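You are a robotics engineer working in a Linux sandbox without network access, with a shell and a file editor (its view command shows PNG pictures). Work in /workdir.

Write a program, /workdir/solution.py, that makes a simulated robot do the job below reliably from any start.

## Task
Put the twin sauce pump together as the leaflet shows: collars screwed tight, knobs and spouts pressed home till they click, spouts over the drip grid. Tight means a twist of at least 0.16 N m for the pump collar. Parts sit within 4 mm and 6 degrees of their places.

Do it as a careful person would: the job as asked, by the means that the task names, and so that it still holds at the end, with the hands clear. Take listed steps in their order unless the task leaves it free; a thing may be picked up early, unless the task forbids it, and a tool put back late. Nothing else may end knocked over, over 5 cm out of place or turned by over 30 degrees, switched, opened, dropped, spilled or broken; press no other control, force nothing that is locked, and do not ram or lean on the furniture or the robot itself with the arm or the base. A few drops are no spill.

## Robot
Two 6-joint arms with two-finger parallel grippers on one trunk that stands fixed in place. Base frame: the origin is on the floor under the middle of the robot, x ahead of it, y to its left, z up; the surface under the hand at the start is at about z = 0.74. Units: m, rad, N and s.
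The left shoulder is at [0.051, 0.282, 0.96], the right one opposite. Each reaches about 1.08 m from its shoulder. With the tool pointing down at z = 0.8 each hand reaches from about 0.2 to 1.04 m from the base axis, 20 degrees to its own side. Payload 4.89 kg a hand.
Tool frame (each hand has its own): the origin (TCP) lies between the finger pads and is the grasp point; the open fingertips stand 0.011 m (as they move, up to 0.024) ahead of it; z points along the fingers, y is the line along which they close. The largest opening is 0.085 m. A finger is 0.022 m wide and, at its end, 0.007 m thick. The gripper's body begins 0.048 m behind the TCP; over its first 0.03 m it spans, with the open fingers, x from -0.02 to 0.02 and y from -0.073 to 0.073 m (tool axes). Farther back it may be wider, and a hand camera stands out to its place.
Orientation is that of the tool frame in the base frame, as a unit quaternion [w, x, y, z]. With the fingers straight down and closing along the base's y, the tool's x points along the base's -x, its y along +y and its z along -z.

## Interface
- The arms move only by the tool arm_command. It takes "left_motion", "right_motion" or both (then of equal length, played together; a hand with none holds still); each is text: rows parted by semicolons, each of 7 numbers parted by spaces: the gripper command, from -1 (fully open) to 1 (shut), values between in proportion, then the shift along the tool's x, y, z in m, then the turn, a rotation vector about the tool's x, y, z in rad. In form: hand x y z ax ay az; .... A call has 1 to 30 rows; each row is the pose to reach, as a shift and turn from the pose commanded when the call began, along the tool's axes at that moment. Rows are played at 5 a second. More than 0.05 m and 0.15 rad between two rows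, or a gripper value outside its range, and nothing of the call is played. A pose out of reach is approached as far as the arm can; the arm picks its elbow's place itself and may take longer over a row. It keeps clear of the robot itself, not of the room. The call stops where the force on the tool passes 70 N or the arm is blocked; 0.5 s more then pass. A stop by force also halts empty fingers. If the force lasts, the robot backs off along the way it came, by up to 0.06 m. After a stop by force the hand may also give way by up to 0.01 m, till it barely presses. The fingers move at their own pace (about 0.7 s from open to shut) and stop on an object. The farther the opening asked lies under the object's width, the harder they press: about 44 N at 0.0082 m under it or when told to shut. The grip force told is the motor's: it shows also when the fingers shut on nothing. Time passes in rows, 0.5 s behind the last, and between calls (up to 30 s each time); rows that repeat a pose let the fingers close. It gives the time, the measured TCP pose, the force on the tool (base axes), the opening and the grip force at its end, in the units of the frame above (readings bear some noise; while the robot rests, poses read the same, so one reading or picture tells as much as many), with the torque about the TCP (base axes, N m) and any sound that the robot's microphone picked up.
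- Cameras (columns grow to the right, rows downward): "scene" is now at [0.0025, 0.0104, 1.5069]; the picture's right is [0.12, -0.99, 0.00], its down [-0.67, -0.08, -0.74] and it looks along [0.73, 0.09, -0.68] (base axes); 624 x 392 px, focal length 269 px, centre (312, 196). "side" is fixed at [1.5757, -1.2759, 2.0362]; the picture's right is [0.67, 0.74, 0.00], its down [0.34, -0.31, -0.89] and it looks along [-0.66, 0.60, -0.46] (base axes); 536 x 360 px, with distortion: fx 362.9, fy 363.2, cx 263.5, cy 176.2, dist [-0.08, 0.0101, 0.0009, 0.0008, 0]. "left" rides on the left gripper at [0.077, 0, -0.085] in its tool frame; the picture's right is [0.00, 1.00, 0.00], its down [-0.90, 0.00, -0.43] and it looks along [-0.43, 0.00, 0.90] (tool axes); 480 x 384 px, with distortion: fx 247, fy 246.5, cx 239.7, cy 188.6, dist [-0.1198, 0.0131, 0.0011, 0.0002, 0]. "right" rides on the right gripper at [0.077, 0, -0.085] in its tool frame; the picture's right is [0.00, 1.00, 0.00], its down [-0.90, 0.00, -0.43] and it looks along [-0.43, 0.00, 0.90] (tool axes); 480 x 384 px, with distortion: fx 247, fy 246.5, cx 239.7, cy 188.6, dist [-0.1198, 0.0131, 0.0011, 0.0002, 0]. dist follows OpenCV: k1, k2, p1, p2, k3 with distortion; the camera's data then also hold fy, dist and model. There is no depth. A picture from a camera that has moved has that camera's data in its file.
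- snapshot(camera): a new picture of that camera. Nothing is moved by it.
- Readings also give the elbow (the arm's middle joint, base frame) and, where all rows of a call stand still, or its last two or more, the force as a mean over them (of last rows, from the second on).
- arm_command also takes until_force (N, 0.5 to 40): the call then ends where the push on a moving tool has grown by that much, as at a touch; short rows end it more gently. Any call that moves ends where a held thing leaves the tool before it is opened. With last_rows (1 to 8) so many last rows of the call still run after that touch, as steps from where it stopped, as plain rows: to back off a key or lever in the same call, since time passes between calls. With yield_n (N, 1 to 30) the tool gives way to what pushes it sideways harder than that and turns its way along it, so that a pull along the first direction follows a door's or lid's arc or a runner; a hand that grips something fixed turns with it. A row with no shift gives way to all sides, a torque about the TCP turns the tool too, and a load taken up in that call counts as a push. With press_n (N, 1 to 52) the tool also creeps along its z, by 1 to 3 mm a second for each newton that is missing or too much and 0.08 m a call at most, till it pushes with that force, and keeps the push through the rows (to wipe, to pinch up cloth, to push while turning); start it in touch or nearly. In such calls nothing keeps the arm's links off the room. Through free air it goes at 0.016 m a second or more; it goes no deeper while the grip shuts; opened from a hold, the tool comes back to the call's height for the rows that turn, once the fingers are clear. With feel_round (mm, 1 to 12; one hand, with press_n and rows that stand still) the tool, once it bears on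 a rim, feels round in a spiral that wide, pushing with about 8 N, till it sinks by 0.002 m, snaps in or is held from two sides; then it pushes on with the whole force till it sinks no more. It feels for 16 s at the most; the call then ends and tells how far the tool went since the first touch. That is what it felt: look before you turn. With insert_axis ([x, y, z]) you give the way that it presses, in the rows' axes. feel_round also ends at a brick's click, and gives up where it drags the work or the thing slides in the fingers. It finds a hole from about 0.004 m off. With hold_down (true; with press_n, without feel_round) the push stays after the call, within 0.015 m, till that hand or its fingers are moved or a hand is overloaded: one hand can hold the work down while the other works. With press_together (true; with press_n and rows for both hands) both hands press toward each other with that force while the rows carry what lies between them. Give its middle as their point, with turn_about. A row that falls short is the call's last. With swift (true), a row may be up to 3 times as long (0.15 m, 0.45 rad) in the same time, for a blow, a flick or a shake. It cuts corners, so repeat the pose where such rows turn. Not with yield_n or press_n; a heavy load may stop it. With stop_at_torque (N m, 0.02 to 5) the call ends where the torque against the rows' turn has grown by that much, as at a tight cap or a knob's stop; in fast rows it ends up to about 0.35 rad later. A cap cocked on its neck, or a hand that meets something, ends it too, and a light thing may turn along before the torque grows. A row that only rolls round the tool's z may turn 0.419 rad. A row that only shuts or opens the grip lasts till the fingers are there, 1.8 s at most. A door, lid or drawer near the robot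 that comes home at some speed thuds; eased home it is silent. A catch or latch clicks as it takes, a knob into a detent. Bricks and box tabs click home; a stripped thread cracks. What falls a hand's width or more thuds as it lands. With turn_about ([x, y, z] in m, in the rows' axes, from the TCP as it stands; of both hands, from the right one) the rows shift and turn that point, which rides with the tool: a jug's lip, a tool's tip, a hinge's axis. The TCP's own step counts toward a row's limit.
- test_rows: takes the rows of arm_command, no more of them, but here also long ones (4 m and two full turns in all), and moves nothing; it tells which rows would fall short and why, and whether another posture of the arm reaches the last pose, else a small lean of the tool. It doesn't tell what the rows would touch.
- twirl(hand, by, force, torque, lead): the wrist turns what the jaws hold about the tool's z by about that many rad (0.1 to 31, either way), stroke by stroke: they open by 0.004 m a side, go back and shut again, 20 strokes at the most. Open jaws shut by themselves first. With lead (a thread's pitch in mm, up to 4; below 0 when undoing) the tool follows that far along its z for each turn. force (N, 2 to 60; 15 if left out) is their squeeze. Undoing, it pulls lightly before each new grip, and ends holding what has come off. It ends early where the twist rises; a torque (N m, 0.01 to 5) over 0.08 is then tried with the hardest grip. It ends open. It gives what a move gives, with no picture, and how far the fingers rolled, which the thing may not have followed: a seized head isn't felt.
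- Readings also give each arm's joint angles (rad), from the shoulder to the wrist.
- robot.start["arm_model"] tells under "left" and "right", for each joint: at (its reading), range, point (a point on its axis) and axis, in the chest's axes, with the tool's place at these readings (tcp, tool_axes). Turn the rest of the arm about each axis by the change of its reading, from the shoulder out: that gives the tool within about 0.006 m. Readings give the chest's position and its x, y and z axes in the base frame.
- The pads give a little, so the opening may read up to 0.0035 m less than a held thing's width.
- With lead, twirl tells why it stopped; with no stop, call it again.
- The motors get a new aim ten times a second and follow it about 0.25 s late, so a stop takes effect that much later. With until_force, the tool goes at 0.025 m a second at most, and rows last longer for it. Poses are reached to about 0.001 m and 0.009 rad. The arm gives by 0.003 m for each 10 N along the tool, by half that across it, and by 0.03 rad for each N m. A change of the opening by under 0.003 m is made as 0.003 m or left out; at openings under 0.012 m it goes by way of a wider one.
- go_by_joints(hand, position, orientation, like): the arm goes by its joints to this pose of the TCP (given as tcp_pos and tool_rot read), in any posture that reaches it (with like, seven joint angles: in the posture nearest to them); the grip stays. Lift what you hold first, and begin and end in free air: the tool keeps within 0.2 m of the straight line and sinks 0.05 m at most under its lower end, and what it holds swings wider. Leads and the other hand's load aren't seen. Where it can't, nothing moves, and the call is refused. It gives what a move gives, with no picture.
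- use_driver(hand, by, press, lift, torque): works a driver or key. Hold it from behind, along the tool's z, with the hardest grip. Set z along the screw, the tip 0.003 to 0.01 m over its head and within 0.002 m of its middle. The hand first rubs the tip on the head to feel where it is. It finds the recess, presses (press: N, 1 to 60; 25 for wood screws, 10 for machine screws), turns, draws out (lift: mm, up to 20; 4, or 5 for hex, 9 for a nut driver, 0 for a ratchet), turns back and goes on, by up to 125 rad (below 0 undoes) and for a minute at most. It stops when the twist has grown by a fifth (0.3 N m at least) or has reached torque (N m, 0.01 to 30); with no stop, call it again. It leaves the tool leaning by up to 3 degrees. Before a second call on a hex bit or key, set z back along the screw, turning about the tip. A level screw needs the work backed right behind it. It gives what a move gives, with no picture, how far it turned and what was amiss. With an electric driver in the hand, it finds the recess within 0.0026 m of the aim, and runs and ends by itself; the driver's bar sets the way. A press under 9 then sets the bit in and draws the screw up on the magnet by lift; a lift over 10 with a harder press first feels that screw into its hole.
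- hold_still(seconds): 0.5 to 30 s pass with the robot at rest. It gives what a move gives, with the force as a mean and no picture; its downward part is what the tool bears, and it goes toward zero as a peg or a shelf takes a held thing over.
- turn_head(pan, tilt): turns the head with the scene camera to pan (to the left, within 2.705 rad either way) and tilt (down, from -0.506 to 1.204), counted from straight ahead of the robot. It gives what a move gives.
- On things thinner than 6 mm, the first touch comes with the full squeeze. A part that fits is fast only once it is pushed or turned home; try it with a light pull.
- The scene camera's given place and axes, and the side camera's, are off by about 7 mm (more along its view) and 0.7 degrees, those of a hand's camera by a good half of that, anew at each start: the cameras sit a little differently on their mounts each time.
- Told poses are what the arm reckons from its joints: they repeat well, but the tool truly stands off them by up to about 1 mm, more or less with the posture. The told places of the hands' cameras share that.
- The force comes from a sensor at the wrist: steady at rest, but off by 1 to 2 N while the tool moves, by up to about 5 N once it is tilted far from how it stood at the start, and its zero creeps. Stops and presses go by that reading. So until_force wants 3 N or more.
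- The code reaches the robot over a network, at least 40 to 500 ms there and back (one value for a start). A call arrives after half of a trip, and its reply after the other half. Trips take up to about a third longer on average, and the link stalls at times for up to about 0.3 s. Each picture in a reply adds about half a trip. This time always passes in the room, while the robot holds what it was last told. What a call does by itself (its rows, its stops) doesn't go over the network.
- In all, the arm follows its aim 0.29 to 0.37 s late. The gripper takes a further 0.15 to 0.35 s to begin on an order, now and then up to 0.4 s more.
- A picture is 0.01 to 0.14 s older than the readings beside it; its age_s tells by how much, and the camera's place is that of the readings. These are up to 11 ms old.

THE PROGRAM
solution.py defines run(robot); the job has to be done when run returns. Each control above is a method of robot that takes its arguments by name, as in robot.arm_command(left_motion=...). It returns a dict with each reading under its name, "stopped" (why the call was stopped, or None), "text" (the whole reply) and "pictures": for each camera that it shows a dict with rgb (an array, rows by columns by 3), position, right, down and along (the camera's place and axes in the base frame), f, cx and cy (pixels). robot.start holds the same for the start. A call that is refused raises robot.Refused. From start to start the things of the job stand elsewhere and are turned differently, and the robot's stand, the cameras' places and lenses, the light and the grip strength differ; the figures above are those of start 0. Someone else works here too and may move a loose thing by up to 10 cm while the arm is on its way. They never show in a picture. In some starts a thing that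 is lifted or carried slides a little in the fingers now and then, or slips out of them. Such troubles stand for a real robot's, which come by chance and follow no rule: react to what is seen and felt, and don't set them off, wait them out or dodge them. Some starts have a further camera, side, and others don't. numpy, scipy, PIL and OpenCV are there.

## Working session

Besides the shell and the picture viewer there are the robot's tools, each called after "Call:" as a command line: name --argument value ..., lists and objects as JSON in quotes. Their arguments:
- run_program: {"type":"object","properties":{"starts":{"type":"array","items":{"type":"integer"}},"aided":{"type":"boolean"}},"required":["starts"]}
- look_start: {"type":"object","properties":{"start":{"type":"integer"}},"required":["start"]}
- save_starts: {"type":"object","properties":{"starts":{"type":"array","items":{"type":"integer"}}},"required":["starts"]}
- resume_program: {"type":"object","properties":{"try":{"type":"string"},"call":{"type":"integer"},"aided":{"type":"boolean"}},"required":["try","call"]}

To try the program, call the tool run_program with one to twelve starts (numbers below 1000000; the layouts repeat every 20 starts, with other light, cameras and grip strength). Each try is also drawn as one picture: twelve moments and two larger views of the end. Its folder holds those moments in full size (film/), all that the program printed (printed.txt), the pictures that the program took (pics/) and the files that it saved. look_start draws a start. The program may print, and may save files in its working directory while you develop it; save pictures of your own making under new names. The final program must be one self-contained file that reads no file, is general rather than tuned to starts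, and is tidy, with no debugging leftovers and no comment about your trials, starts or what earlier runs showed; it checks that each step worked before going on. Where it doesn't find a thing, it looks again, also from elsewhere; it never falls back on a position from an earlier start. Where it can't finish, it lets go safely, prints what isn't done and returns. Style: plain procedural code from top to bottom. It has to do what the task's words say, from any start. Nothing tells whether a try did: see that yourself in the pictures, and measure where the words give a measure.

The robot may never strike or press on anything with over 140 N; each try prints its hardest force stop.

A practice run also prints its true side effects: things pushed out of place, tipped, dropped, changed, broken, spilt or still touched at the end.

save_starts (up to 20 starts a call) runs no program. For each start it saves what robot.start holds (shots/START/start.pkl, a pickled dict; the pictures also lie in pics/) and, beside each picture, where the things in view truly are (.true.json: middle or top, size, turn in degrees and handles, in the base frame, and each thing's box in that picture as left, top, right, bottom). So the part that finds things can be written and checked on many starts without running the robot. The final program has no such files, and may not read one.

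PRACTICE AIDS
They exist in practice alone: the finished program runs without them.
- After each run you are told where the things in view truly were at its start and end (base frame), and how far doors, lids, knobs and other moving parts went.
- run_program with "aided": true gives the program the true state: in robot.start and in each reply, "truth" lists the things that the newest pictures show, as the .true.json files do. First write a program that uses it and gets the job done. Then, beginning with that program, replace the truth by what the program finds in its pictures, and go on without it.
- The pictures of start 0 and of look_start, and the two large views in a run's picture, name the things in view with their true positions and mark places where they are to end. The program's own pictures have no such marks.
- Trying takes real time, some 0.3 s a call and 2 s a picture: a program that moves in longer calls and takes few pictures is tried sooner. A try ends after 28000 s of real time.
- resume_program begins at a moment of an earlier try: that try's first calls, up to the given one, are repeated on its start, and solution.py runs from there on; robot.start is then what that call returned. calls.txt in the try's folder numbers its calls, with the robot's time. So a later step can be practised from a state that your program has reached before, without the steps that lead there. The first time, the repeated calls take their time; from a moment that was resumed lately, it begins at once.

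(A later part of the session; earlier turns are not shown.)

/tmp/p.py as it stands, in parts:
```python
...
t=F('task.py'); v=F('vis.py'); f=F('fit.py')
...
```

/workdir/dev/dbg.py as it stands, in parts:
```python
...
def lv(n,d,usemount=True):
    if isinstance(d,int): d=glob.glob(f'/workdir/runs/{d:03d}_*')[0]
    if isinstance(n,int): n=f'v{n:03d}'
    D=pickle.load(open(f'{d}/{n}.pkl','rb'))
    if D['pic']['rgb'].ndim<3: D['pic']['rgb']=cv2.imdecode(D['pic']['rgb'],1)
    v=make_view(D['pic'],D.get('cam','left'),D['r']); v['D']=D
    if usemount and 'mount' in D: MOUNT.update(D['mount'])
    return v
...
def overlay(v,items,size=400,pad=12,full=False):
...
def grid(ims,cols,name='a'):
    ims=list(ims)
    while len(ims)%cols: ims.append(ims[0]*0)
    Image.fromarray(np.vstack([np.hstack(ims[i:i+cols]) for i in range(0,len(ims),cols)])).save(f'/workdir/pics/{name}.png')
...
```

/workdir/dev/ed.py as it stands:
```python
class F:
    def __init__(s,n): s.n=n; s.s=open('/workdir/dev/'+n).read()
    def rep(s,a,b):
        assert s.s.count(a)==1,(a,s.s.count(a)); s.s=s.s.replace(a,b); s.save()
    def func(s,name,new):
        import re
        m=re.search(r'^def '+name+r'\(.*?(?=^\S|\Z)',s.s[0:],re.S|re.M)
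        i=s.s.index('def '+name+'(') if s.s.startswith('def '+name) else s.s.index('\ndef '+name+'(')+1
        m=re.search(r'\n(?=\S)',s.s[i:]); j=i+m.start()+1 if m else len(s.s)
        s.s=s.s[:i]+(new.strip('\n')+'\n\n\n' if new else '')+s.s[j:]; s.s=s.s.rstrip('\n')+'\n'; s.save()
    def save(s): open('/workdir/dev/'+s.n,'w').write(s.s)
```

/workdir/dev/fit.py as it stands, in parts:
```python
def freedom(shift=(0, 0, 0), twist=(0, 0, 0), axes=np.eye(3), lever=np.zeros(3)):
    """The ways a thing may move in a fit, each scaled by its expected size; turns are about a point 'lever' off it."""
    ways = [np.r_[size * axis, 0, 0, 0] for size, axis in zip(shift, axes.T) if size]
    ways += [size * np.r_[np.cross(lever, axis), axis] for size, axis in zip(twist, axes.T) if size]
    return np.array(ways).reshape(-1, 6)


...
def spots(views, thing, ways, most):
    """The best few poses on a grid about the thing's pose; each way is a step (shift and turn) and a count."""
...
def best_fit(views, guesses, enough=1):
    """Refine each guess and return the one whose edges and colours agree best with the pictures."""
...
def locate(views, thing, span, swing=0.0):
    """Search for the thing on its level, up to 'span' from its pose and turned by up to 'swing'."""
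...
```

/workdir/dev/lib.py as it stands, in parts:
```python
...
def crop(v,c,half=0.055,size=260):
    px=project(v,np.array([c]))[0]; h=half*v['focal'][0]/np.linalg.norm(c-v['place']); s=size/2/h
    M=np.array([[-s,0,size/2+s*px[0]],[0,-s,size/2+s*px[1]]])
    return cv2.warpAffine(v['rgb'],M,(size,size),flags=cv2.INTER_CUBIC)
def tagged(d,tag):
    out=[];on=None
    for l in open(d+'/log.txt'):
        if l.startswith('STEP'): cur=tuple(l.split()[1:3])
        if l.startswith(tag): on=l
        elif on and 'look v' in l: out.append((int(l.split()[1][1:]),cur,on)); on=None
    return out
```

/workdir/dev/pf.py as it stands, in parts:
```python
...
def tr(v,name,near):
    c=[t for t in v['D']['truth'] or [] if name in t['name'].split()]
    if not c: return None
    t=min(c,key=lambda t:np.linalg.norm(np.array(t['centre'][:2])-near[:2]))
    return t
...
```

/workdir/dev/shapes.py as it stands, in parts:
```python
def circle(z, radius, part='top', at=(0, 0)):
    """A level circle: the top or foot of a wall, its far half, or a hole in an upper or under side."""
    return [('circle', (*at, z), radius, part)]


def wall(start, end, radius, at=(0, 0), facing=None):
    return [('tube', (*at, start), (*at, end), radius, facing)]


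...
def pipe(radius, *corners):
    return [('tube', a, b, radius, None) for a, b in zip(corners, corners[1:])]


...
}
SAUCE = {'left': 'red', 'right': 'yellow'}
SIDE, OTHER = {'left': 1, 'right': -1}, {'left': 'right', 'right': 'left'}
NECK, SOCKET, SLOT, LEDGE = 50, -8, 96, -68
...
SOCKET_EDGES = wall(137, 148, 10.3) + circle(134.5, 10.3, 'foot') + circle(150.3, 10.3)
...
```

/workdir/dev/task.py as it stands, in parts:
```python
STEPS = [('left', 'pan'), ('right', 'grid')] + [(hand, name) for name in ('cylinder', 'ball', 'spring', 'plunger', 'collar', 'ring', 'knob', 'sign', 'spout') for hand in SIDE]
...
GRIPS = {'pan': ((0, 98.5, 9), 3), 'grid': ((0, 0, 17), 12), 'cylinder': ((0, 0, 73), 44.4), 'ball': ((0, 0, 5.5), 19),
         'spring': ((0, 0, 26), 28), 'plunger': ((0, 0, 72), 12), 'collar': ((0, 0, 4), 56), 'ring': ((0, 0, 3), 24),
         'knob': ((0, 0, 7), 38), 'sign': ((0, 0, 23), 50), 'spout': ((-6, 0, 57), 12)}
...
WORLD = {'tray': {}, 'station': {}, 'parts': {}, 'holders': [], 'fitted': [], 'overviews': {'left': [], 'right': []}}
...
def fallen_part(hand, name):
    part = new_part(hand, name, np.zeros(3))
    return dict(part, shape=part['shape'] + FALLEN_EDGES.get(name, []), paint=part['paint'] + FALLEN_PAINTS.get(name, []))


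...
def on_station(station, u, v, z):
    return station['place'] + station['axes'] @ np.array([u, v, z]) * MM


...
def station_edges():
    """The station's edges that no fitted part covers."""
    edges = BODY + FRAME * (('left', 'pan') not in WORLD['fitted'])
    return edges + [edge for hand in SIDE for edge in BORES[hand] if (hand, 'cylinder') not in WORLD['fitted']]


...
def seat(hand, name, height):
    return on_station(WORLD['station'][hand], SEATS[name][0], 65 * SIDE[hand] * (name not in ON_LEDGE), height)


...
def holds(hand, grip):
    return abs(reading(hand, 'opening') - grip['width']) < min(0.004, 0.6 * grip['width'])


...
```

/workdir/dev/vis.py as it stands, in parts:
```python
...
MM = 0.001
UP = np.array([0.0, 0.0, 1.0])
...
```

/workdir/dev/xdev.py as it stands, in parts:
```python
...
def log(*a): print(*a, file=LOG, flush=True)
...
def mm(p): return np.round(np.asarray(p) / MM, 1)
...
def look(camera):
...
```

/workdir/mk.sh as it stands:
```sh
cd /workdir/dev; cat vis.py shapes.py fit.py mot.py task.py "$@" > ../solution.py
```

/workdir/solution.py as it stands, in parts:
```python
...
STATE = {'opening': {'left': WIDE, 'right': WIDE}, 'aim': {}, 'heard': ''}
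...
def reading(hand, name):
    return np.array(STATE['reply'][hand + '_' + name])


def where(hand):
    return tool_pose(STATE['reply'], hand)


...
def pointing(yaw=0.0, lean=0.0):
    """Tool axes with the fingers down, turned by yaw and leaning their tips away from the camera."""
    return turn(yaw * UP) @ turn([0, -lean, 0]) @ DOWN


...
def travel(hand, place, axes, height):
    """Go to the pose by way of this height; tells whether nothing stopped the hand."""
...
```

```bash
cd /workdir/dev; cat dbg.py; cat > g16.py <<'E'
exec(open('lib.py').read())
def spout_views():
    out=[]
    for d in sorted(glob.glob('/workdir/runs/02[4-9]_*')+glob.glob('/workdir/runs/0[3-9]*')):
        if not os.path.exists(d+'/log.txt'): continue
        cur=None
        for l in open(d+'/log.txt'):
            if l.startswith('STEP'): cur=l.split()[1:3]
            if 'look v' in l and cur and cur[1]=='spout' and l.split()[2]!=cur[0]: out.append((d,int(l.split()[1][1:]),cur[0]))
    for s in (19,29,31):
        d=f'/workdir/runs/023_start{s}'
        out+=[(d,n,cur[0]) for n,cur,l in tagged(d,'SIDEVIEW')]
    return out
import os
if __name__=='__main__':
    ims=[]
    for d,n,hand in spout_views():
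        v=lv(n,d); T=tr(v,'spout',v['D']['r'][hand+'_tcp_pos'])
        c=np.array(T['centre']); print(d[-11:],n,hand,T['centre'],T['tilt'],T['foot_top_z'])
        ims.append(crop(v,c,0.06,330))
    grid(ims,4,'b')
E
python g16.py
```

```text
import sys,pickle,glob,time
from PIL import Image
for f in ('vis','shapes','fit','mot','task'): exec(open(f'/workdir/dev/{f}.py').read())
def lv(n,d,usemount=True):
    if isinstance(d,int): d=glob.glob(f'/workdir/runs/{d:03d}_*')[0]
    if isinstance(n,int): n=f'v{n:03d}'
    D=pickle.load(open(f'{d}/{n}.pkl','rb'))
    if D['pic']['rgb'].ndim<3: D['pic']['rgb']=cv2.imdecode(D['pic']['rgb'],1)
    v=make_view(D['pic'],D.get('cam','left'),D['r']); v['D']=D
    if usemount and 'mount' in D: MOUNT.update(D['mount'])
    return v
def show(tag, t):
    print(tag, np.round(t['place'] / MM, 1), np.round(np.degrees(Rot.from_matrix(t['axes']).as_rotvec()), 2), 'match', round(t['match'], 2), t['count'])
def overlay(v,items,size=400,pad=12,full=False):
    items=[(t['shape'],t['place'],t['axes']) if isinstance(t,dict) else t for t in items]
    px=np.concatenate([edge_samples(v,*it)[1] for it in items]+[np.zeros((0,2))])
    if full or len(px)==0: c=np.array([240,192]); half=240
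    else: c=(px.min(0)+px.max(0))/2; half=(px.max(0)-px.min(0)).max()/2+pad
    s=size/(2*half); M=np.array([[-s,0,size/2+s*c[0]],[0,-s,size/2+s*c[1]]])
    im=cv2.warpAffine(v['rgb'],M,(size,size),flags=cv2.INTER_CUBIC)
    for p in px@M[:,:2].T+M[:,2]: cv2.circle(im,(int(p[0]*8),int(p[1]*8)),7,(0,255,0),-1,cv2.LINE_AA,3)
    return im[size//10:-size//10] if full else im
def grid(ims,cols,name='a'):
    ims=list(ims)
    while len(ims)%cols: ims.append(ims[0]*0)
    Image.fromarray(np.vstack([np.hstack(ims[i:i+cols]) for i in range(0,len(ims),cols)])).save(f'/workdir/pics/{name}.png')
def plane(v,o,a,b,na,nb,res=0.2,tick=10):
    A,B=np.meshgrid(np.arange(*na,res),np.arange(nb[1],nb[0],-res)); P=np.array(o)+MM*(A[...,None]*a+B[...,None]*b)
    im=np.ascontiguousarray(cv2.remap(v['rgb'],project(v,P).astype(np.float32),None,cv2.INTER_CUBIC))
    for t in np.arange(np.ceil(na[0]/tick),na[1]/tick)*tick:
        X=int((t-na[0])/res); im[:,X]=im[:,X]*0.7+[0,76,0]; cv2.putText(im,f'{t:.0f}',(X+2,12),0,0.35,(255,255,0))
    for t in np.arange(np.ceil(nb[0]/tick),nb[1]/tick)*tick:
        Y=min(int((nb[1]-t)/res),len(im)-1); im[Y]=im[Y]*0.7+[0,76,0]; cv2.putText(im,f'{t:.0f}',(2,Y-2),0,0.35,(255,255,0))
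    return im
def pack(ims,W=1600,name='a'):
    x=y=h=0; out=np.zeros((3000,W,3),np.uint8)
    for im in ims:
        if x+im.shape[1]>W: x=0;y+=h+4;h=0
        out[y:y+im.shape[0],x:x+im.shape[1]]=im; x+=im.shape[1]+4; h=max(h,im.shape[0])
    Image.fromarray(out[:y+h]).save(f'/workdir/pics/{name}.png')
DS=[f'/workdir/runs/015_start{s}' for s in (0,2,3,7,10,13,16,17,25,34)]
def up(v,s=1):
    im=np.ascontiguousarray(v['rgb'][::-1,::-1])
    return im if s==1 else cv2.resize(im,None,fx=s,fy=s,interpolation=cv2.INTER_AREA)
OFF = dict(pan=(-225, 0), grid=(-225, 0), cylinder=(0, 85), ball=(-160, 0), spring=(-80, 85), plunger=(0, 0), collar=(-80, 0), ring=(-160, 85), knob=(-102.5, -85), sign=(-160, -85), spout=(10, -85))
def true_parts(d,hand):
    T=pickle.load(open(d+'/truth0.pk','rb')); sg=1 if hand=='left' else -1
    ts=[t for t in T if t['name'].split()[-1] in OFF and t['centre'][1]*sg>0.1]
    A=np.array([OFF[t['name'].split()[-1]] for t in ts])*MM; B=np.array([t['centre'][:2] for t in ts])
    a,b=(A-A.mean(0))@[1,1j],(B-B.mean(0))@[1,1j]; R=turn(UP*np.angle((b*a.conj()).sum()))
    return {n:(np.r_[B.mean(0),0.744]+R@np.r_[np.array(o)*MM-A.mean(0),0],R) for n,o in OFF.items() if n!=('grid' if sg>0 else 'pan')}
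def true_station(d):
    t=[t for t in pickle.load(open(d+'/truth0.pk','rb')) if 'station' in t['name']][0]
    return np.r_[t['centre'][:2],0.74],turn(UP*np.radians(t['yaw']+90))
import os
REF=pickle.load(open('/workdir/dev/ref.pk','rb')) if os.path.exists('/workdir/dev/ref.pk') else {}
def dv(n,d):
    v=lv(n,d,False); MOUNT[v['camera']]=REF[d,v['camera']].copy(); return v
024_start19 117 left [0.706, 0.114, 0.957] 1 [0.916, 0.999]
024_start19 121 right [0.704, 0.115, 0.916] 0 [0.875, 0.957]
024_start27 123 left [0.699, 0.116, 0.957] 1 [0.915, 0.999]
024_start27 127 right [0.698, 0.117, 0.916] 0 [0.875, 0.957]
/024_start6 117 left [0.703, 0.111, 0.957] 2 [0.915, 0.998]
/024_start6 121 right [0.703, 0.109, 0.916] 0 [0.875, 0.957]
023_start19 121 left [0.707, 0.114, 0.958] 1 [0.916, 1.0]
023_start19 122 left [0.707, 0.114, 0.958] 1 [0.916, 1.0]
023_start19 127 right [0.707, 0.114, 0.916] 0 [0.875, 0.957]
023_start19 128 right [0.707, 0.114, 0.916] 0 [0.875, 0.957]
023_start29 121 left [0.704, 0.114, 0.956] 2 [0.914, 0.998]
023_start29 122 left [0.704, 0.114, 0.956] 2 [0.914, 0.998]
023_start29 127 right [0.699, 0.114, 0.916] 0 [0.875, 0.957]
023_start29 128 right [0.699, 0.114, 0.916] 0 [0.875, 0.957]
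023_start31 121 left [0.701, 0.114, 0.956] 1 [0.915, 0.998]
023_start31 122 left [0.701, 0.114, 0.956] 1 [0.915, 0.998]
023_start31 127 right [0.7, 0.116, 0.916] 0 [0.875, 0.957]
023_start31 128 right [0.7, 0.116, 0.916] 0 [0.875, 0.957]
```

```bash
cd /workdir/dev; cat > g17.py <<'E'
__name__='x'
exec(open('g16.py').read())
def side_fit(v,hand,shape=None,zs=9,dz=0):
    W=v['D']['world']; WORLD.update(W); other,side=OTHER[hand],SIDE[hand]
    station = locate([v], dict(WORLD['station'][other], shape=station_edges(), paint=[]), 0.004, 0.02)
    socket = dict(shape=SOCKET_EDGES, paint=[], place=on_station(station, SOCKET, 65 * side, 0), axes=np.eye(3), free=freedom((0.002, 0, 0.001)))
    offset = best_fit([v], [socket])['place'] - seat(hand, 'spout', 0)
    p=np.array(v['D']['r'][hand+'_tcp_pos'])+[0.0055,0,-0.0815+dz]; A=W['station'][hand]['axes']
    lever=-0.065*UP
    guess = dict(fallen_part(hand, 'spout'), paint=[], place=p + offset - 0.007 * UP, axes=A, free=freedom((0.003, 0, 0.003), (0, 0.05, 0), A, lever))
    if shape: guess['shape']=shape
    ways = [(0.001 * np.eye(6)[0], 8), (0.0015 * np.eye(6)[2], zs), (freedom(twist=(0, 0.025, 0), lever=lever)[0], 12)]
    c=spots([v], guess, ways, 6); seen = best_fit([v], c)
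    return seen,p+offset,c
if len(sys.argv)>1:
  ims=[]
  for d,n,hand in spout_views():
    if n in (122,128): continue
    v=lv(n,d); seen,p,c=side_fit(v,hand,dz=0)
    print(d[-11:],n,hand,np.round((seen['place']-p)/MM,1),round(seen['score'],2),[(round((t['place']-p)[2]/MM,1),round(t['score'],2)) for t in c])
    ims.append(overlay(v,[seen],380,25))
  grid(ims,4,'b')
E
python g17.py 1
```

```text
024_start19 117 left [3.  0.  1.5] 0.32 [(np.float64(3.4), np.float64(0.26)), (np.float64(0.2), np.float64(0.32)), (np.float64(1.5), np.float64(0.32)), (np.float64(3.9), np.float64(0.27)), (np.float64(3.0), np.float64(0.25)), (np.float64(5.2), np.float64(0.28))]
024_start19 121 right [ 1.7  0.  -0.2] 0.48 [(np.float64(-2.3), np.float64(0.45)), (np.float64(-0.2), np.float64(0.48)), (np.float64(-0.4), np.float64(0.47)), (np.float64(-0.2), np.float64(0.48)), (np.float64(-2.0), np.float64(0.45)), (np.float64(-1.0), np.float64(0.42))]
024_start27 123 left [ 2.4 -0.   6.2] 0.23 [(np.float64(5.9), np.float64(0.23)), (np.float64(6.0), np.float64(0.19)), (np.float64(6.2), np.float64(0.23)), (np.float64(-2.9), np.float64(0.22)), (np.float64(4.8), np.float64(0.21)), (np.float64(4.6), np.float64(0.21))]
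024_start27 127 right [ 1.9 -0.   0.7] 0.52 [(np.float64(0.7), np.float64(0.52)), (np.float64(0.6), np.float64(0.52)), (np.float64(-4.6), np.float64(0.42)), (np.float64(-4.0), np.float64(0.44)), (np.float64(-5.4), np.float64(0.4)), (np.float64(0.5), np.float64(0.51))]
/024_start6 117 left [1.3 0.  5.3] 0.27 [(np.float64(4.9), np.float64(0.26)), (np.float64(4.6), np.float64(0.26)), (np.float64(5.3), np.float64(0.27)), (np.float64(1.8), np.float64(0.25)), (np.float64(-6.6), np.float64(0.27)), (np.float64(5.9), np.float64(0.21))]
/024_start6 121 right [5.  0.  1.4] 0.45 [(np.float64(1.1), np.float64(0.45)), (np.float64(1.4), np.float64(0.45)), (np.float64(0.9), np.float64(0.45)), (np.float64(-0.9), np.float64(0.4)), (np.float64(-4.9), np.float64(0.35)), (np.float64(-2.4), np.float64(0.42))]
023_start19 121 left [ 3.1 -0.   2.2] 0.33 [(np.float64(2.2), np.float64(0.33)), (np.float64(-2.6), np.float64(0.31)), (np.float64(-2.7), np.float64(0.3)), (np.float64(-2.4), np.float64(0.3)), (np.float64(-4.9), np.float64(0.27)), (np.float64(-2.9), np.float64(0.29))]
023_start19 127 right [ 5.  -0.1  1.8] 0.43 [(np.float64(1.8), np.float64(0.43)), (np.float64(0.9), np.float64(0.42)), (np.float64(-0.1), np.float64(0.34)), (np.float64(-1.0), np.float64(0.35)), (np.float64(-0.4), np.float64(0.42)), (np.float64(6.7), np.float64(0.38))]
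023_start29 121 left [4.2 0.  1.3] 0.26 [(np.float64(1.1), np.float64(0.25)), (np.float64(1.3), np.float64(0.26)), (np.float64(-3.7), np.float64(0.23)), (np.float64(-5.9), np.float64(0.22)), (np.float64(-3.3), np.float64(0.23)), (np.float64(-4.0), np.float64(0.21))]
023_start29 127 right [ 1.   0.  -0.5] 0.46 [(np.float64(-0.0), np.float64(0.45)), (np.float64(-0.2), np.float64(0.45)), (np.float64(-0.4), np.float64(0.45)), (np.float64(0.3), np.float64(0.44)), (np.float64(0.6), np.float64(0.42)), (np.float64(-0.5), np.float64(0.46))]
023_start31 121 left [ 2.6  0.  -4.6] 0.27 [(np.float64(-4.6), np.float64(0.27)), (np.float64(0.0), np.float64(0.26)), (np.float64(-0.1), np.float64(0.26)), (np.float64(-3.9), np.float64(0.26)), (np.float64(-4.8), np.float64(0.27)), (np.float64(-5.0), np.float64(0.26))]
023_start31 127 right [7.  0.  0.4] 0.41 [(np.float64(4.4), np.float64(0.32)), (np.float64(0.4), np.float64(0.41)), (np.float64(-0.4), np.float64(0.37)), (np.float64(4.9), np.float64(0.33)), (np.float64(-1.5), np.float64(0.32)), (np.float64(2.9), np.float64(0.28))]
```

View /workdir/pics/b.png

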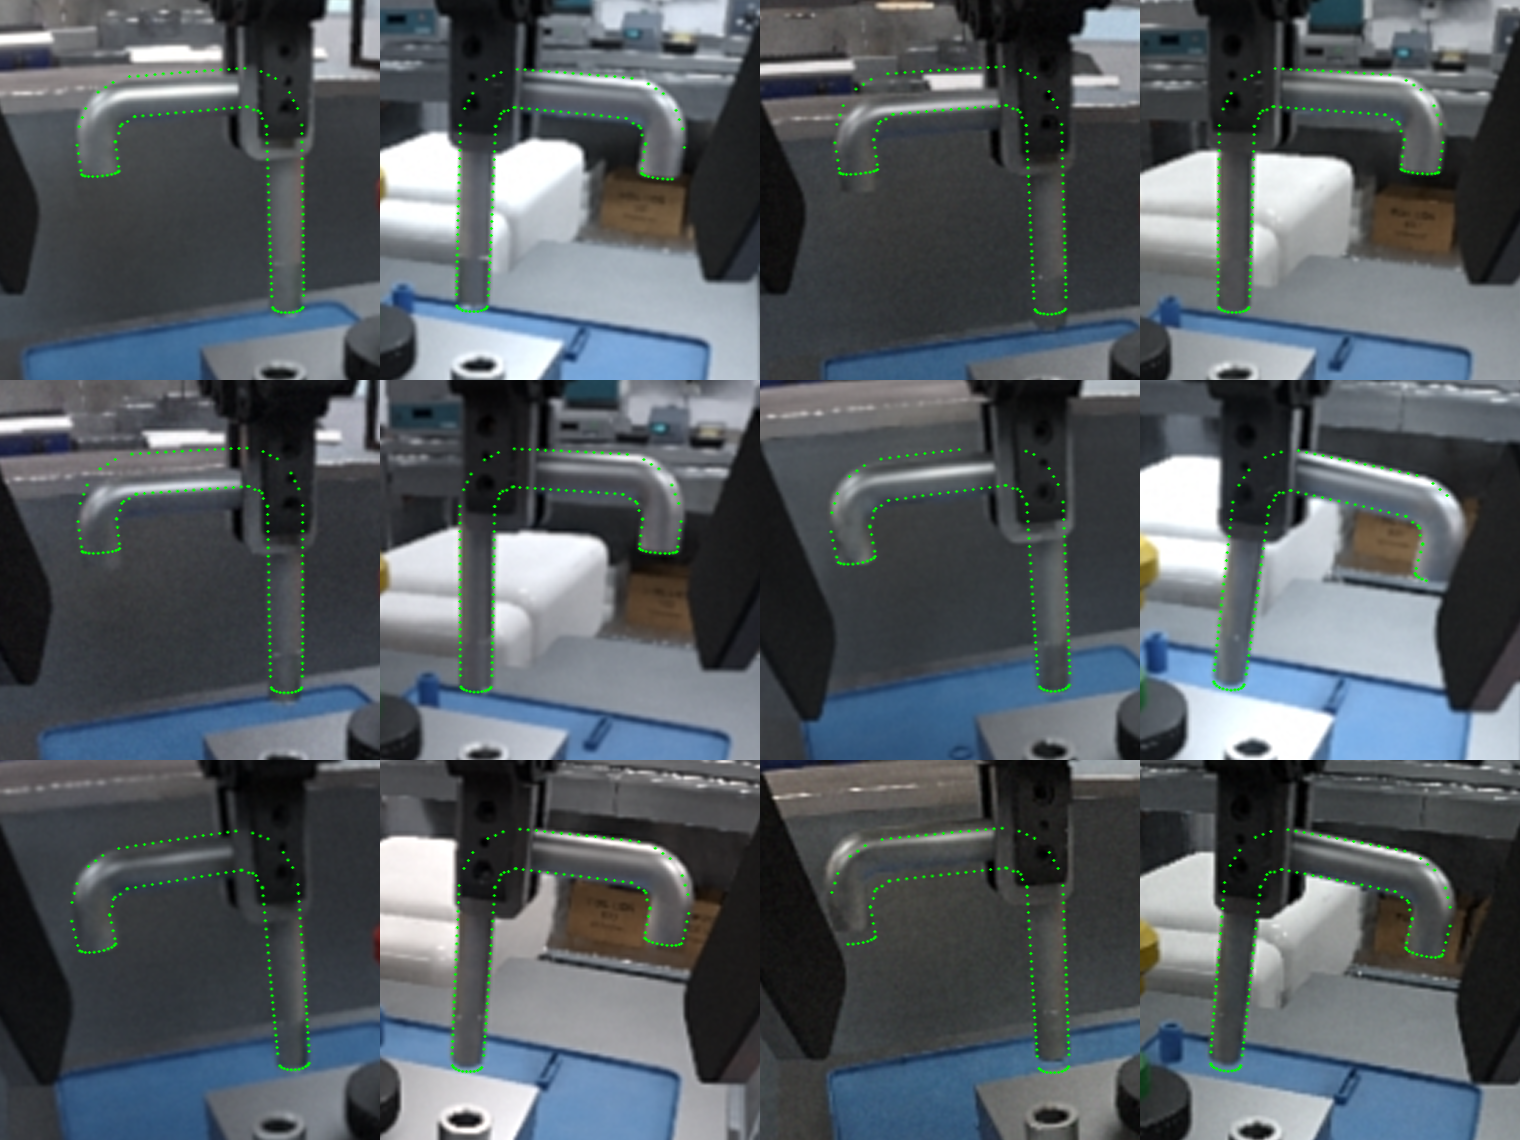

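```bash
cd /workdir/dev; cat > g18.py <<'E'
import sys; sys.argv=sys.argv[:1]
exec(open('g17.py').read())
leg=wall(1,45,5.8); foot=circle(0,5.6,'foot'); noz=wall(55,65,5.7,(-60,0)); nend=circle(55,5.7,'foot',(-60,0))
arm=pipe(5.7,(-16,0,76),(-49,0,76),(-56,0,72.5),(-60,0,65)); bend=pipe(5.7,(-49,0,76),(-56,0,72.5),(-60,0,65))
V={'a':leg+foot*3+noz+nend*3,'b':leg+foot*3+noz+nend*3+bend,'c':leg+foot*3+noz+nend*3+arm,'d':leg+foot*2+noz+nend*2+bend}
for d,n,hand in spout_views():
    v=lv(n,d); out=''
    for k,s in V.items():
        seen,p,c=side_fit(v,hand,s)
        e=(seen['place']-p)/MM
        out+=f" | {e[0]:5.1f} {e[2]:5.1f} {seen['score']:.2f}"
    print(d[-11:],n,hand[0],out)
E
python g18.py
```

```text
024_start19 117 l  |   2.5   0.9 0.46 |   2.6   1.0 0.45 |   2.4   0.8 0.40 |   2.7   1.2 0.44
024_start19 121 r  |   1.4  -0.8 0.57 |   1.4  -0.8 0.54 |   1.4  -0.7 0.52 |   1.7  -0.1 0.56
024_start27 123 l  |  18.6   5.4 0.31 |   1.1  -1.6 0.27 |   2.5   0.6 0.27 |   2.9   1.6 0.25
024_start27 127 r  |   2.1   1.2 0.68 |   2.1   1.2 0.64 |   2.1   1.2 0.60 |   2.1   1.2 0.64
/024_start6 117 l  |   0.8   1.8 0.32 |   0.8   1.8 0.32 |   0.9   1.8 0.29 |   0.8   1.8 0.32
/024_start6 121 r  |   4.3   0.0 0.59 |   4.3  -0.0 0.54 |   4.5   0.6 0.50 |   5.4   2.2 0.54
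023_start19 121 l  |   3.1   2.1 0.50 |   3.2   2.2 0.48 |   3.1   2.2 0.44 |   3.2   2.2 0.47
023_start19 122 l  |   3.4   2.1 0.44 |   3.3   2.1 0.43 |   3.3   2.1 0.42 |   3.4   2.1 0.44
023_start19 127 r  |   4.7   3.8 0.57 |   4.8   3.7 0.53 |   5.3   3.4 0.47 |   4.7   3.7 0.52
023_start19 128 r  |   3.5  -0.6 0.56 |   3.5  -0.6 0.53 |   3.5  -0.6 0.49 |   4.5   4.6 0.53
023_start29 121 l  |   4.0   1.6 0.38 |   4.1   1.5 0.39 |   4.1   1.5 0.34 |   4.2   1.5 0.37
023_start29 122 l  |   3.7  -0.1 0.33 |   3.7  -0.0 0.32 |   3.8   0.2 0.31 |   3.7   0.0 0.33
023_start29 127 r  |   1.7   0.9 0.57 |   1.6   0.9 0.56 |   1.9   0.8 0.50 |   1.6   0.9 0.56
023_start29 128 r  |   1.4   0.5 0.64 |   1.4   0.5 0.62 |   1.4   0.4 0.57 |   1.4   0.5 0.62
023_start31 121 l  |   2.5  -0.2 0.44 |   2.4  -0.1 0.42 |   2.5  -0.1 0.38 |   2.5  -0.2 0.41
023_start31 122 l  |   9.4  -1.6 0.29 |   9.5  -1.7 0.29 |   3.0  -6.0 0.27 |   3.3   0.7 0.34
023_start31 127 r  |   7.0   3.0 0.45 |   7.0   3.0 0.43 |   6.6  -0.2 0.35 |   6.8   3.1 0.44
023_start31 128 r  |   7.1   4.7 0.65 |   7.1   4.6 0.62 |   7.1   4.7 0.62 |   7.1   4.6 0.61
```

```bash
cd /workdir/dev; python - <<'E'
from ed import F
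s=F('shapes.py')
s.rep("""SAUCE = {""","""# The spout seen from the side; its two ends count most, as they tell how high it hangs.
SPOUT_PROFILE = wall(1, 45, 5.8) + pipe(5.7, (-16, 0, 76), (-49, 0, 76), (-56, 0, 72.5), (-60, 0, 65), (-60, 0, 55))
SPOUT_PROFILE += (circle(0, 5.6, 'foot') + circle(55, 5.7, 'foot', (-60, 0))) * 3
SAUCE = {""")
t=F('task.py')
t.rep("guess = dict(fallen_part(hand, 'spout'), paint=[], place","guess = dict(shape=SPOUT_PROFILE, paint=[], place")
E
cat > xdrop.py <<'E'

# ---- dev: forced drops
DROP = {'rows': None, 'rng': None, 'steps': []}
_call2 = call
def call(control, **a):
    if control == 'arm_command' and DROP['rows'] is not None and DROP['armed']() and DROP['hand'] + '_motion' in a:
        key = DROP['hand'] + '_motion'
        rows = a[key].split('; ')
        if DROP['rows'] < len(rows):
            k = DROP['rows']; DROP['rows'] = None
            a = {key: '; '.join(r if i < k else '-1 ' + r.split(' ', 1)[1] for i, r in enumerate(rows[:k + 4]))}
            _call2(control, **a)
            _call2(control, **{key: '-1 0 0 0 0 0 0; -1 0 0 0 0 0 0; -1 0 0 0 0 0 0'})
            r = _call2(control, **{key: rows[0].split(' ')[0] + ' 0 0 0 0 0 0'})
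            STATE['aim'].pop(DROP['hand'], None)
            log('  DROPPED at', mm(where(DROP['hand'])[0]))
            r = STATE['reply'] = dict(r, stopped='stopped: the held thing left the tool')
            return r
        DROP['rows'] -= len(rows)
    return _call2(control, **a)
def arm_drop(hand, name, most=28):
    DROP.update(hand=hand, rows=int(DROP['rng'].integers(2, most)), armed=lambda: reading(hand, 'finger_force') > 15 and holds(hand, {'width': GRIPS[name][1] * MM}))
BROKEN = set()
CHAIN = ('cylinder', 'ball', 'spring', 'plunger', 'collar', 'ring', 'knob')
_fp3 = fit_part
def fit_part(hand, name):
    if DROP['rng'] is None:
        DROP['rng'] = np.random.default_rng(int(STATE['robot'].start['pictures']['scene']['rgb'].astype(int).sum()))
        w = np.array([WEIGHT.get(n, 1) for h, n in STEPS], float)
        DROP['steps'] = [STEPS[k] for k in DROP['rng'].choice(len(STEPS), NDROP, False, w / w.sum())]
    if (hand in BROKEN and name in CHAIN) or ('pan' in BROKEN and name == 'grid'):
        return
    t0 = STATE['reply']['time_s']
    if (hand, name) in DROP['steps']: arm_drop(hand, name)
    try:
        _fp3(hand, name)
        if (hand, name) in DROP['steps']: print('drop', hand, name, 'ok' if DROP['rows'] is None else 'none', round(STATE['reply']['time_s'] - t0))
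    except Exception as e:
        traceback.print_exc(file=LOG); print('drop', hand, name, 'FAILED', e); log('FAILED', e)
        BROKEN.add(hand if name in CHAIN[:5] else name)
    DROP['rows'] = None
NDROP, WEIGHT = 7, {'ball': 0.6}
E
cat > xside.py <<'E'

_cs = check_spout
def check_spout(hand, held):
    other, side = OTHER[hand], SIDE[hand]
    if hand not in SIDEDONE:
        SIDEDONE.append(hand)
        for u, v, z, lean in ((-50, -60, 300, 0.35), (-50, -55, 270, 0.45)):
            travel(other, on_station(WORLD['station'][other], u, v * side, z), pointing(1.2 * side, lean), 1.0)
            look(other)
    _cs(hand, held)
SIDEDONE = []
E
cd ..; sh mk.sh xdev.py xside.py xdrop.py; python -c "import ast;ast.parse(open('solution.py').read())"
```

```text
(no output)
```

Call:
run_program --starts '[0,1,2,3,4,5]' --aided true

```text
start 0: the program ran to its end; ended at 1091 s after 601 calls; force stops 0; side effects: none; picture: runs/025_start0/film.png
truly, at the start (base frame, m): sauce pump station middle [0.957, 0.061, 0.815], turned -90.0 degrees; pump cylinder middle [0.91, 0.44, 0.788], turned -90.0 degrees; valve ball middle [0.75, 0.355, 0.753], turned -90.0 degrees; pump spring middle [0.83, 0.44, 0.766], turned -90.0 degrees; pump plunger middle [0.91, 0.355, 0.791], turned -90.0 degrees; portion ring middle [0.75, 0.44, 0.751], turned -90.0 degrees; ketchup sign middle [0.75, 0.27, 0.765], turned -90.0 degrees; pump cylinder middle [0.91, -0.17, 0.788], turned -90.0 degrees; valve ball middle [0.75, -0.255, 0.753], turned -90.0 degrees; pump spring middle [0.83, -0.17, 0.766], turned -90.0 degrees; pump plunger middle [0.91, -0.255, 0.791], turned -90.0 degrees; portion ring middle [0.75, -0.17, 0.751], turned -90.0 degrees;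 mustard sign middle [0.75, -0.34, 0.765], turned -90.0 degrees; drip pan middle [0.685, 0.355, 0.754], turned -90.0 degrees; drip grid middle [0.685, -0.255, 0.76], turned -90.0 degrees; pump collar middle [0.83, 0.355, 0.752], turned -90.0 degrees
truly, at the end (base frame, m): sauce pump station middle [0.952, 0.062, 0.815], turned -92.0 degrees; pump cylinder middle [1.004, 0.125, 0.848], turned -91.0 degrees; pump spring middle [0.829, 0.441, 0.766], turned -90.0 degrees; pump plunger middle [0.91, 0.357, 0.791], turned -90.0 degrees; portion ring middle [0.749, 0.441, 0.751], turned -90.0 degrees; ketchup sign middle [1.05, 0.124, 0.896], turned -92.0 degrees; pump cylinder middle [1.0, -0.004, 0.848], turned -66.0 degrees; pump spring middle [1.001, -0.003, 0.83], turned -93.0 degrees; pump plunger middle [1.001, -0.004, 0.9], turned -86.0 degrees; portion ring middle [1.001, -0.004, 0.903], turned -112.0 degrees; mustard sign middle [1.046, -0.005, 0.896], turned -92.0 degrees; drip pan middle [0.785, 0.194, 0.767], turned -25.0 degrees; drip grid middle [0.685, -0.255, 0.76], turned -90.0 degrees; pump collar middle [0.83, 0.356, 0.752], turned -90.0 degrees; red pump knob middle [0.806, 0.271, 0.756], turned -92.0 degrees; pump spout middle [0.899, 0.23, 0.75], turned -150.0 degrees
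search left pan
drop left pan FAILED can't multiply sequence by non-int of type 'numpy.bool'
search right cylinder
not seated left ball
search left ball
drop left ball FAILED can't multiply sequence by non-int of type 'numpy.bool'
not seated right ball
search right ball
drop right ball ok 94
not seated right plunger
search right plunger
drop right plunger ok 105
search left spout
drop left spout FAILED can't multiply sequence by non-int of type 'numpy.bool'
All parts are fitted.

start 1: the program ran to its end; ended at 1328 s after 678 calls; force stops 0; side effects: none; picture: runs/025_start1/film.png
truly, at the start (base frame, m): sauce pump station middle [0.92, 0.049, 0.815], turned -93.0 degrees; pump cylinder middle [0.91, 0.44, 0.788], turned -90.0 degrees; valve ball middle [0.75, 0.355, 0.753], turned -90.0 degrees; pump spring middle [0.83, 0.44, 0.766], turned -90.0 degrees; pump plunger middle [0.91, 0.355, 0.791], turned -90.0 degrees; portion ring middle [0.75, 0.44, 0.751], turned -90.0 degrees; ketchup sign middle [0.75, 0.27, 0.765], turned -90.0 degrees; pump cylinder middle [0.91, -0.173, 0.788], turned -91.0 degrees; valve ball middle [0.75, -0.257, 0.753], turned -91.0 degrees; pump spring middle [0.83, -0.173, 0.766], turned -91.0 degrees; pump plunger middle [0.91, -0.258, 0.791], turned -91.0 degrees; portion ring middle [0.75, -0.172, 0.751], turned -91.0 degrees; mustard sign middle [0.749, -0.342, 0.765], turned -91.0 degrees; drip pan middle [0.685, 0.355, 0.754], turned -90.0 degrees; drip grid middle [0.685, -0.256, 0.76], turned -91.0 degrees; pump collar middle [0.83, 0.355, 0.752], turned -90.0 degrees
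truly, at the end (base frame, m): sauce pump station middle [0.914, 0.049, 0.815], turned -91.0 degrees; pump cylinder middle [0.964, 0.114, 0.848], turned -93.0 degrees; pump spring middle [0.964, 0.115, 0.83], turned -82.0 degrees; pump plunger middle [0.964, 0.114, 0.9], turned -91.0 degrees; portion ring middle [0.749, 0.441, 0.751], turned -90.0 degrees; ketchup sign middle [1.012, 0.113, 0.896], turned -91.0 degrees; pump cylinder middle [0.963, -0.016, 0.848], turned -90.0 degrees; pump spring middle [0.854, -0.207, 0.758], turned 106.0 degrees; pump plunger middle [0.91, -0.258, 0.791], turned -91.0 degrees; portion ring middle [0.742, -0.174, 0.751], turned -95.0 degrees; mustard sign middle [1.009, -0.017, 0.896], turned -91.0 degrees; drip pan middle [0.847, 0.05, 0.764], turned -91.0 degrees; drip grid middle [0.847, 0.051, 0.774], turned -90.0 degrees; pump collar middle [0.805, 0.411, 0.752], turned -99.0 degrees; red pump knob middle [0.807, 0.271, 0.756], turned -90.0 degrees; pump spout middle [0.877, 0.115, 0.916], turned -91.0 degrees
search left pan
drop left pan ok 123
search right grid
drop right grid ok 116
not seated right spring
search right spring
drop right spring FAILED can't multiply sequence by non-int of type 'numpy.bool'
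search left collar
search left collar
drop left collar FAILED can't multiply sequence by non-int of type 'numpy.bool'
not seated left sign
search left sign
solution.py:1401: RuntimeWarning: invalid value encountered in arccos
  wrap('plan_grip', lambda g, hand, part: log('    plan', mm(g['tips']), 'yaw', round(yaw_of(g['axes']), 2), 'lean', round(g['lean'], 2), 'slant', round(np.arccos(-g['axes'][2, 2]), 2), 'merit', mm(g['merit'])) if 'fallen' in part else None)
drop left sign ok 132
not seated right sign
search right sign
drop right sign ok 135
search right spout
drop right spout FAILED can't multiply sequence by non-int of type 'numpy.bool'
All parts are fitted.

start 2: the program ran to its end; ended at 1184 s after 523 calls; force stops 0; side effects: none; picture: runs/025_start2/film.png
truly, at the start (base frame, m): sauce pump station middle [0.888, 0.058, 0.815], turned -95.0 degrees; pump cylinder middle [0.899, 0.448, 0.788], turned -87.0 degrees; valve ball middle [0.744, 0.354, 0.753], turned -87.0 degrees; pump spring middle [0.819, 0.443, 0.766], turned -87.0 degrees; pump plunger middle [0.904, 0.363, 0.791], turned -87.0 degrees; portion ring middle [0.739, 0.439, 0.751], turned -87.0 degrees; ketchup sign middle [0.748, 0.269, 0.765], turned -87.0 degrees; pump cylinder middle [0.905, -0.171, 0.788], turned -87.0 degrees; valve ball middle [0.749, -0.263, 0.753], turned -87.0 degrees; pump spring middle [0.825, -0.175, 0.766], turned -87.0 degrees; pump plunger middle [0.909, -0.256, 0.791], turned -87.0 degrees; portion ring middle [0.745, -0.179, 0.751], turned -87.0 degrees; mustard sign middle [0.753, -0.348, 0.765], turned -87.0 degrees; drip pan middle [0.679, 0.351, 0.754], turned -87.0 degrees; drip grid middle [0.684, -0.266, 0.76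], turned -87.0 degrees; pump collar middle [0.824, 0.358, 0.752], turned -87.0 degrees
truly, at the end (base frame, m): sauce pump station middle [0.882, 0.057, 0.815], turned -91.0 degrees; pump cylinder middle [0.933, 0.121, 0.848], turned -85.0 degrees; valve ball middle [0.797, 0.25, 0.753], turned 155.0 degrees; pump spring middle [0.819, 0.443, 0.766], turned -87.0 degrees; pump plunger middle [0.904, 0.363, 0.791], turned -87.0 degrees; portion ring middle [0.739, 0.439, 0.751], turned -87.0 degrees; ketchup sign middle [0.979, 0.12, 0.896], turned -91.0 degrees; pump cylinder middle [0.931, -0.009, 0.848], turned -88.0 degrees; pump spring middle [0.932, -0.009, 0.83], turned -91.0 degrees; pump plunger middle [0.785, -0.224, 0.791], turned -93.0 degrees; portion ring middle [0.745, -0.178, 0.751], turned -87.0 degrees; mustard sign middle [0.977, -0.01, 0.896], turned -91.0 degrees; drip pan middle [0.815, 0.058, 0.764], turned -91.0 degrees; drip grid middle [0.815, 0.059, 0.774], turned -91.0 degrees; pump collar middle [0.824, 0.358, 0.752], turned -87.0 degrees; red pump knob middle [0.805, 0.276, 0.756], turned -92.0 degrees
search right grid
drop right grid ok 134
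not seated right cylinder
search right cylinder
drop right cylinder ok 123
not seated left ball
search left ball
drop left ball FAILED can't multiply sequence by non-int of type 'numpy.bool'
not seated right plunger
search right plunger
drop right plunger FAILED can't multiply sequence by non-int of type 'numpy.bool'
search left spout
drop left spout FAILED can't multiply sequence by non-int of type 'numpy.bool'
search right spout
drop right spout FAILED can't multiply sequence by non-int of type 'numpy.bool'
All parts are fitted.

start 3: the program ran to its end; ended at 1113 s after 535 calls; force stops 0; side effects: pump spout on the floor; picture: runs/025_start3/film.png
truly, at the start (base frame, m): sauce pump station middle [0.893, 0.06, 0.815], turned -95.0 degrees; pump cylinder middle [0.91, 0.44, 0.788], turned -90.0 degrees; valve ball middle [0.75, 0.355, 0.753], turned -90.0 degrees; pump spring middle [0.83, 0.44, 0.766], turned -90.0 degrees; pump plunger middle [0.91, 0.355, 0.791], turned -90.0 degrees; portion ring middle [0.75, 0.44, 0.751], turned -90.0 degrees; ketchup sign middle [0.75, 0.27, 0.765], turned -90.0 degrees; pump cylinder middle [0.91, -0.17, 0.788], turned -90.0 degrees; valve ball middle [0.75, -0.255, 0.753], turned -90.0 degrees; pump spring middle [0.83, -0.17, 0.766], turned -90.0 degrees; pump plunger middle [0.91, -0.255, 0.791], turned -90.0 degrees; portion ring middle [0.75, -0.17, 0.751], turned -90.0 degrees; mustard sign middle [0.75, -0.34, 0.765], turned -90.0 degrees; drip pan middle [0.685, 0.355, 0.754], turned -90.0 degrees; drip grid middle [0.685, -0.255, 0.76], turned -90.0 degrees; pump collar middle [0.83, 0.355, 0.752], turned -90.0 degrees
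truly, at the end (base frame, m): sauce pump station middle [0.888, 0.059, 0.815], turned -92.0 degrees; pump cylinder middle [0.876, 0.415, 0.764], turned -58.0 degrees; pump spring middle [0.83, 0.438, 0.766], turned -90.0 degrees; pump plunger middle [0.91, 0.353, 0.791], turned -90.0 degrees; portion ring middle [0.75, 0.439, 0.751], turned -90.0 degrees; ketchup sign middle [0.987, 0.119, 0.896], turned -92.0 degrees; pump cylinder middle [0.935, -0.008, 0.848], turned -92.0 degrees; pump spring middle [0.934, -0.009, 0.83], turned -92.0 degrees; pump plunger middle [0.935, -0.008, 0.9], turned -89.0 degrees; portion ring middle [0.75, -0.17, 0.751], turned -90.0 degrees; mustard sign middle [0.882, -0.277, 0.746], turned 113.0 degrees; drip pan middle [0.82, 0.063, 0.764], turned -92.0 degrees; drip grid middle [0.82, 0.063, 0.774], turned -91.0 degrees; pump collar middle [0.79, 0.309, 0.752], turned -72.0 degrees; red pump knob middle [0.806, 0.265, 0.756], turned -86.0 degrees; pump spout middle [0.524, 0.216, 0.006], turned -127.0 degrees
not seated left cylinder
search left cylinder
drop left cylinder FAILED can't multiply sequence by non-int of type 'numpy.bool'
search right collar
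drop right collar FAILED the right collar does not get tight
not seated left sign
search left sign
solution.py:1401: RuntimeWarning: invalid value encountered in arccos
  wrap('plan_grip', lambda g, hand, part: log('    plan', mm(g['tips']), 'yaw', round(yaw_of(g['axes']), 2), 'lean', round(g['lean'], 2), 'slant', round(np.arccos(-g['axes'][2, 2]), 2), 'merit', mm(g['merit'])) if 'fallen' in part else None)
drop left sign ok 128
not seated right sign
search right sign
drop right sign FAILED can't multiply sequence by non-int of type 'numpy.bool'
search left spout
drop left spout FAILED can't multiply sequence by non-int of type 'numpy.bool'
All parts are fitted.

start 4: the program ran to its end; ended at 979 s after 522 calls; force stops 0; side effects: none; picture: runs/025_start4/film.png
truly, at the start (base frame, m): sauce pump station middle [0.957, 0.048, 0.815], turned -92.0 degrees; pump cylinder middle [0.912, 0.439, 0.788], turned -90.0 degrees; valve ball middle [0.752, 0.354, 0.753], turned -90.0 degrees; pump spring middle [0.832, 0.439, 0.766], turned -90.0 degrees; pump plunger middle [0.912, 0.354, 0.791], turned -90.0 degrees; portion ring middle [0.752, 0.439, 0.751], turned -90.0 degrees; ketchup sign middle [0.753, 0.269, 0.765], turned -90.0 degrees; pump cylinder middle [0.91, -0.17, 0.788], turned -90.0 degrees; valve ball middle [0.75, -0.255, 0.753], turned -90.0 degrees; pump spring middle [0.83, -0.17, 0.766], turned -90.0 degrees; pump plunger middle [0.91, -0.255, 0.791], turned -90.0 degrees; portion ring middle [0.75, -0.17, 0.751], turned -90.0 degrees; mustard sign middle [0.75, -0.34, 0.765], turned -90.0 degrees; drip pan middle [0.687, 0.354, 0.754], turned -90.0 degrees; drip grid middle [0.685, -0.255, 0.76], turned -90.0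 degrees; pump collar middle [0.832, 0.354, 0.752], turned -90.0 degrees
truly, at the end (base frame, m): sauce pump station middle [0.954, 0.049, 0.815], turned -91.0 degrees; pump cylinder middle [1.004, 0.113, 0.848], turned -90.0 degrees; pump spring middle [0.832, 0.437, 0.766], turned -90.0 degrees; pump plunger middle [0.912, 0.352, 0.791], turned -90.0 degrees; portion ring middle [0.752, 0.438, 0.751], turned -90.0 degrees; ketchup sign middle [1.052, 0.113, 0.896], turned -91.0 degrees; pump cylinder middle [1.002, -0.016, 0.848], turned -91.0 degrees; pump plunger middle [1.002, -0.016, 0.9], turned -92.0 degrees; portion ring middle [0.75, -0.17, 0.751], turned -90.0 degrees; mustard sign middle [1.051, -0.017, 0.896], turned -91.0 degrees; drip pan middle [0.885, 0.129, 0.771], turned -87.0 degrees; drip grid middle [0.685, -0.255, 0.76], turned -90.0 degrees; pump collar middle [0.832, 0.352, 0.752], turned -90.0 degrees; red pump knob middle [0.809, 0.267, 0.756], turned -90.0 degrees; pump spout middle [0.916, 0.115, 0.916], turned -91.0 degrees; pump collar middle [0.787, -0.111, 0.756], turned -92.0 degrees
search left pan
drop left pan FAILED can't multiply sequence by non-int of type 'numpy.bool'
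not seated left ball
search left ball
drop left ball FAILED can't multiply sequence by non-int of type 'numpy.bool'
search right collar
drop right collar FAILED can't multiply sequence by non-int of type 'numpy.bool'
not seated right sign
search right sign
drop right sign ok 148
All parts are fitted.

start 5: the program ran to its end; ended at 939 s after 471 calls; force stops 0; side effects: pump spout on the floor; picture: runs/025_start5/film.png
truly, at the start (base frame, m): sauce pump station middle [0.947, 0.061, 0.815], turned -93.0 degrees; pump cylinder middle [0.91, 0.44, 0.788], turned -90.0 degrees; valve ball middle [0.75, 0.355, 0.753], turned -90.0 degrees; pump spring middle [0.83, 0.44, 0.766], turned -90.0 degrees; pump plunger middle [0.91, 0.355, 0.791], turned -90.0 degrees; portion ring middle [0.75, 0.44, 0.751], turned -90.0 degrees; ketchup sign middle [0.75, 0.27, 0.765], turned -90.0 degrees; pump cylinder middle [0.91, -0.17, 0.788], turned -90.0 degrees; valve ball middle [0.75, -0.255, 0.753], turned -90.0 degrees; pump spring middle [0.83, -0.17, 0.766], turned -90.0 degrees; pump plunger middle [0.91, -0.255, 0.791], turned -90.0 degrees; portion ring middle [0.75, -0.17, 0.751], turned -90.0 degrees; mustard sign middle [0.75, -0.34, 0.765], turned -90.0 degrees; drip pan middle [0.685, 0.355, 0.754], turned -90.0 degrees; drip grid middle [0.685, -0.255, 0.76], turned -90.0 degrees; pump collar middle [0.83, 0.355, 0.752], turned -90.0 degrees
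truly, at the end (base frame, m): sauce pump station middle [0.942, 0.061, 0.815], turned -93.0 degrees; pump cylinder middle [0.994, 0.124, 0.848], turned -93.0 degrees; valve ball middle [0.818, 0.424, 0.753], turned -51.0 degrees; pump spring middle [0.833, 0.442, 0.766], turned -88.0 degrees; pump plunger middle [0.91, 0.354, 0.791], turned -90.0 degrees; portion ring middle [0.75, 0.44, 0.751], turned -90.0 degrees; ketchup sign middle [1.041, 0.122, 0.896], turned -92.0 degrees; pump cylinder middle [0.99, -0.006, 0.848], turned -91.0 degrees; pump spring middle [0.781, -0.162, 0.766], turned -93.0 degrees; pump plunger middle [0.91, -0.255, 0.791], turned -90.0 degrees; portion ring middle [0.75, -0.17, 0.751], turned -90.0 degrees; mustard sign middle [1.036, -0.009, 0.896], turned -93.0 degrees; drip pan middle [0.875, 0.065, 0.764], turned -93.0 degrees; drip grid middle [0.877, 0.064, 0.774], turned -93.0 degrees; pump collar middle [0.83, 0.354, 0.752], turned -90.0 degrees; red pump knob middle [0.806, 0.269, 0.756], turned -90.0 degrees
search left pan
not seated left ball
search left ball
drop left ball FAILED can't multiply sequence by non-int of type 'numpy.bool'
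not seated right spring
search right spring
drop right spring FAILED can't multiply sequence by non-int of type 'numpy.bool'
slide right sign [  0.    0.  -10.5]
search right spout
drop right spout FAILED can't multiply sequence by non-int of type 'numpy.bool'
All parts are fitted.
```

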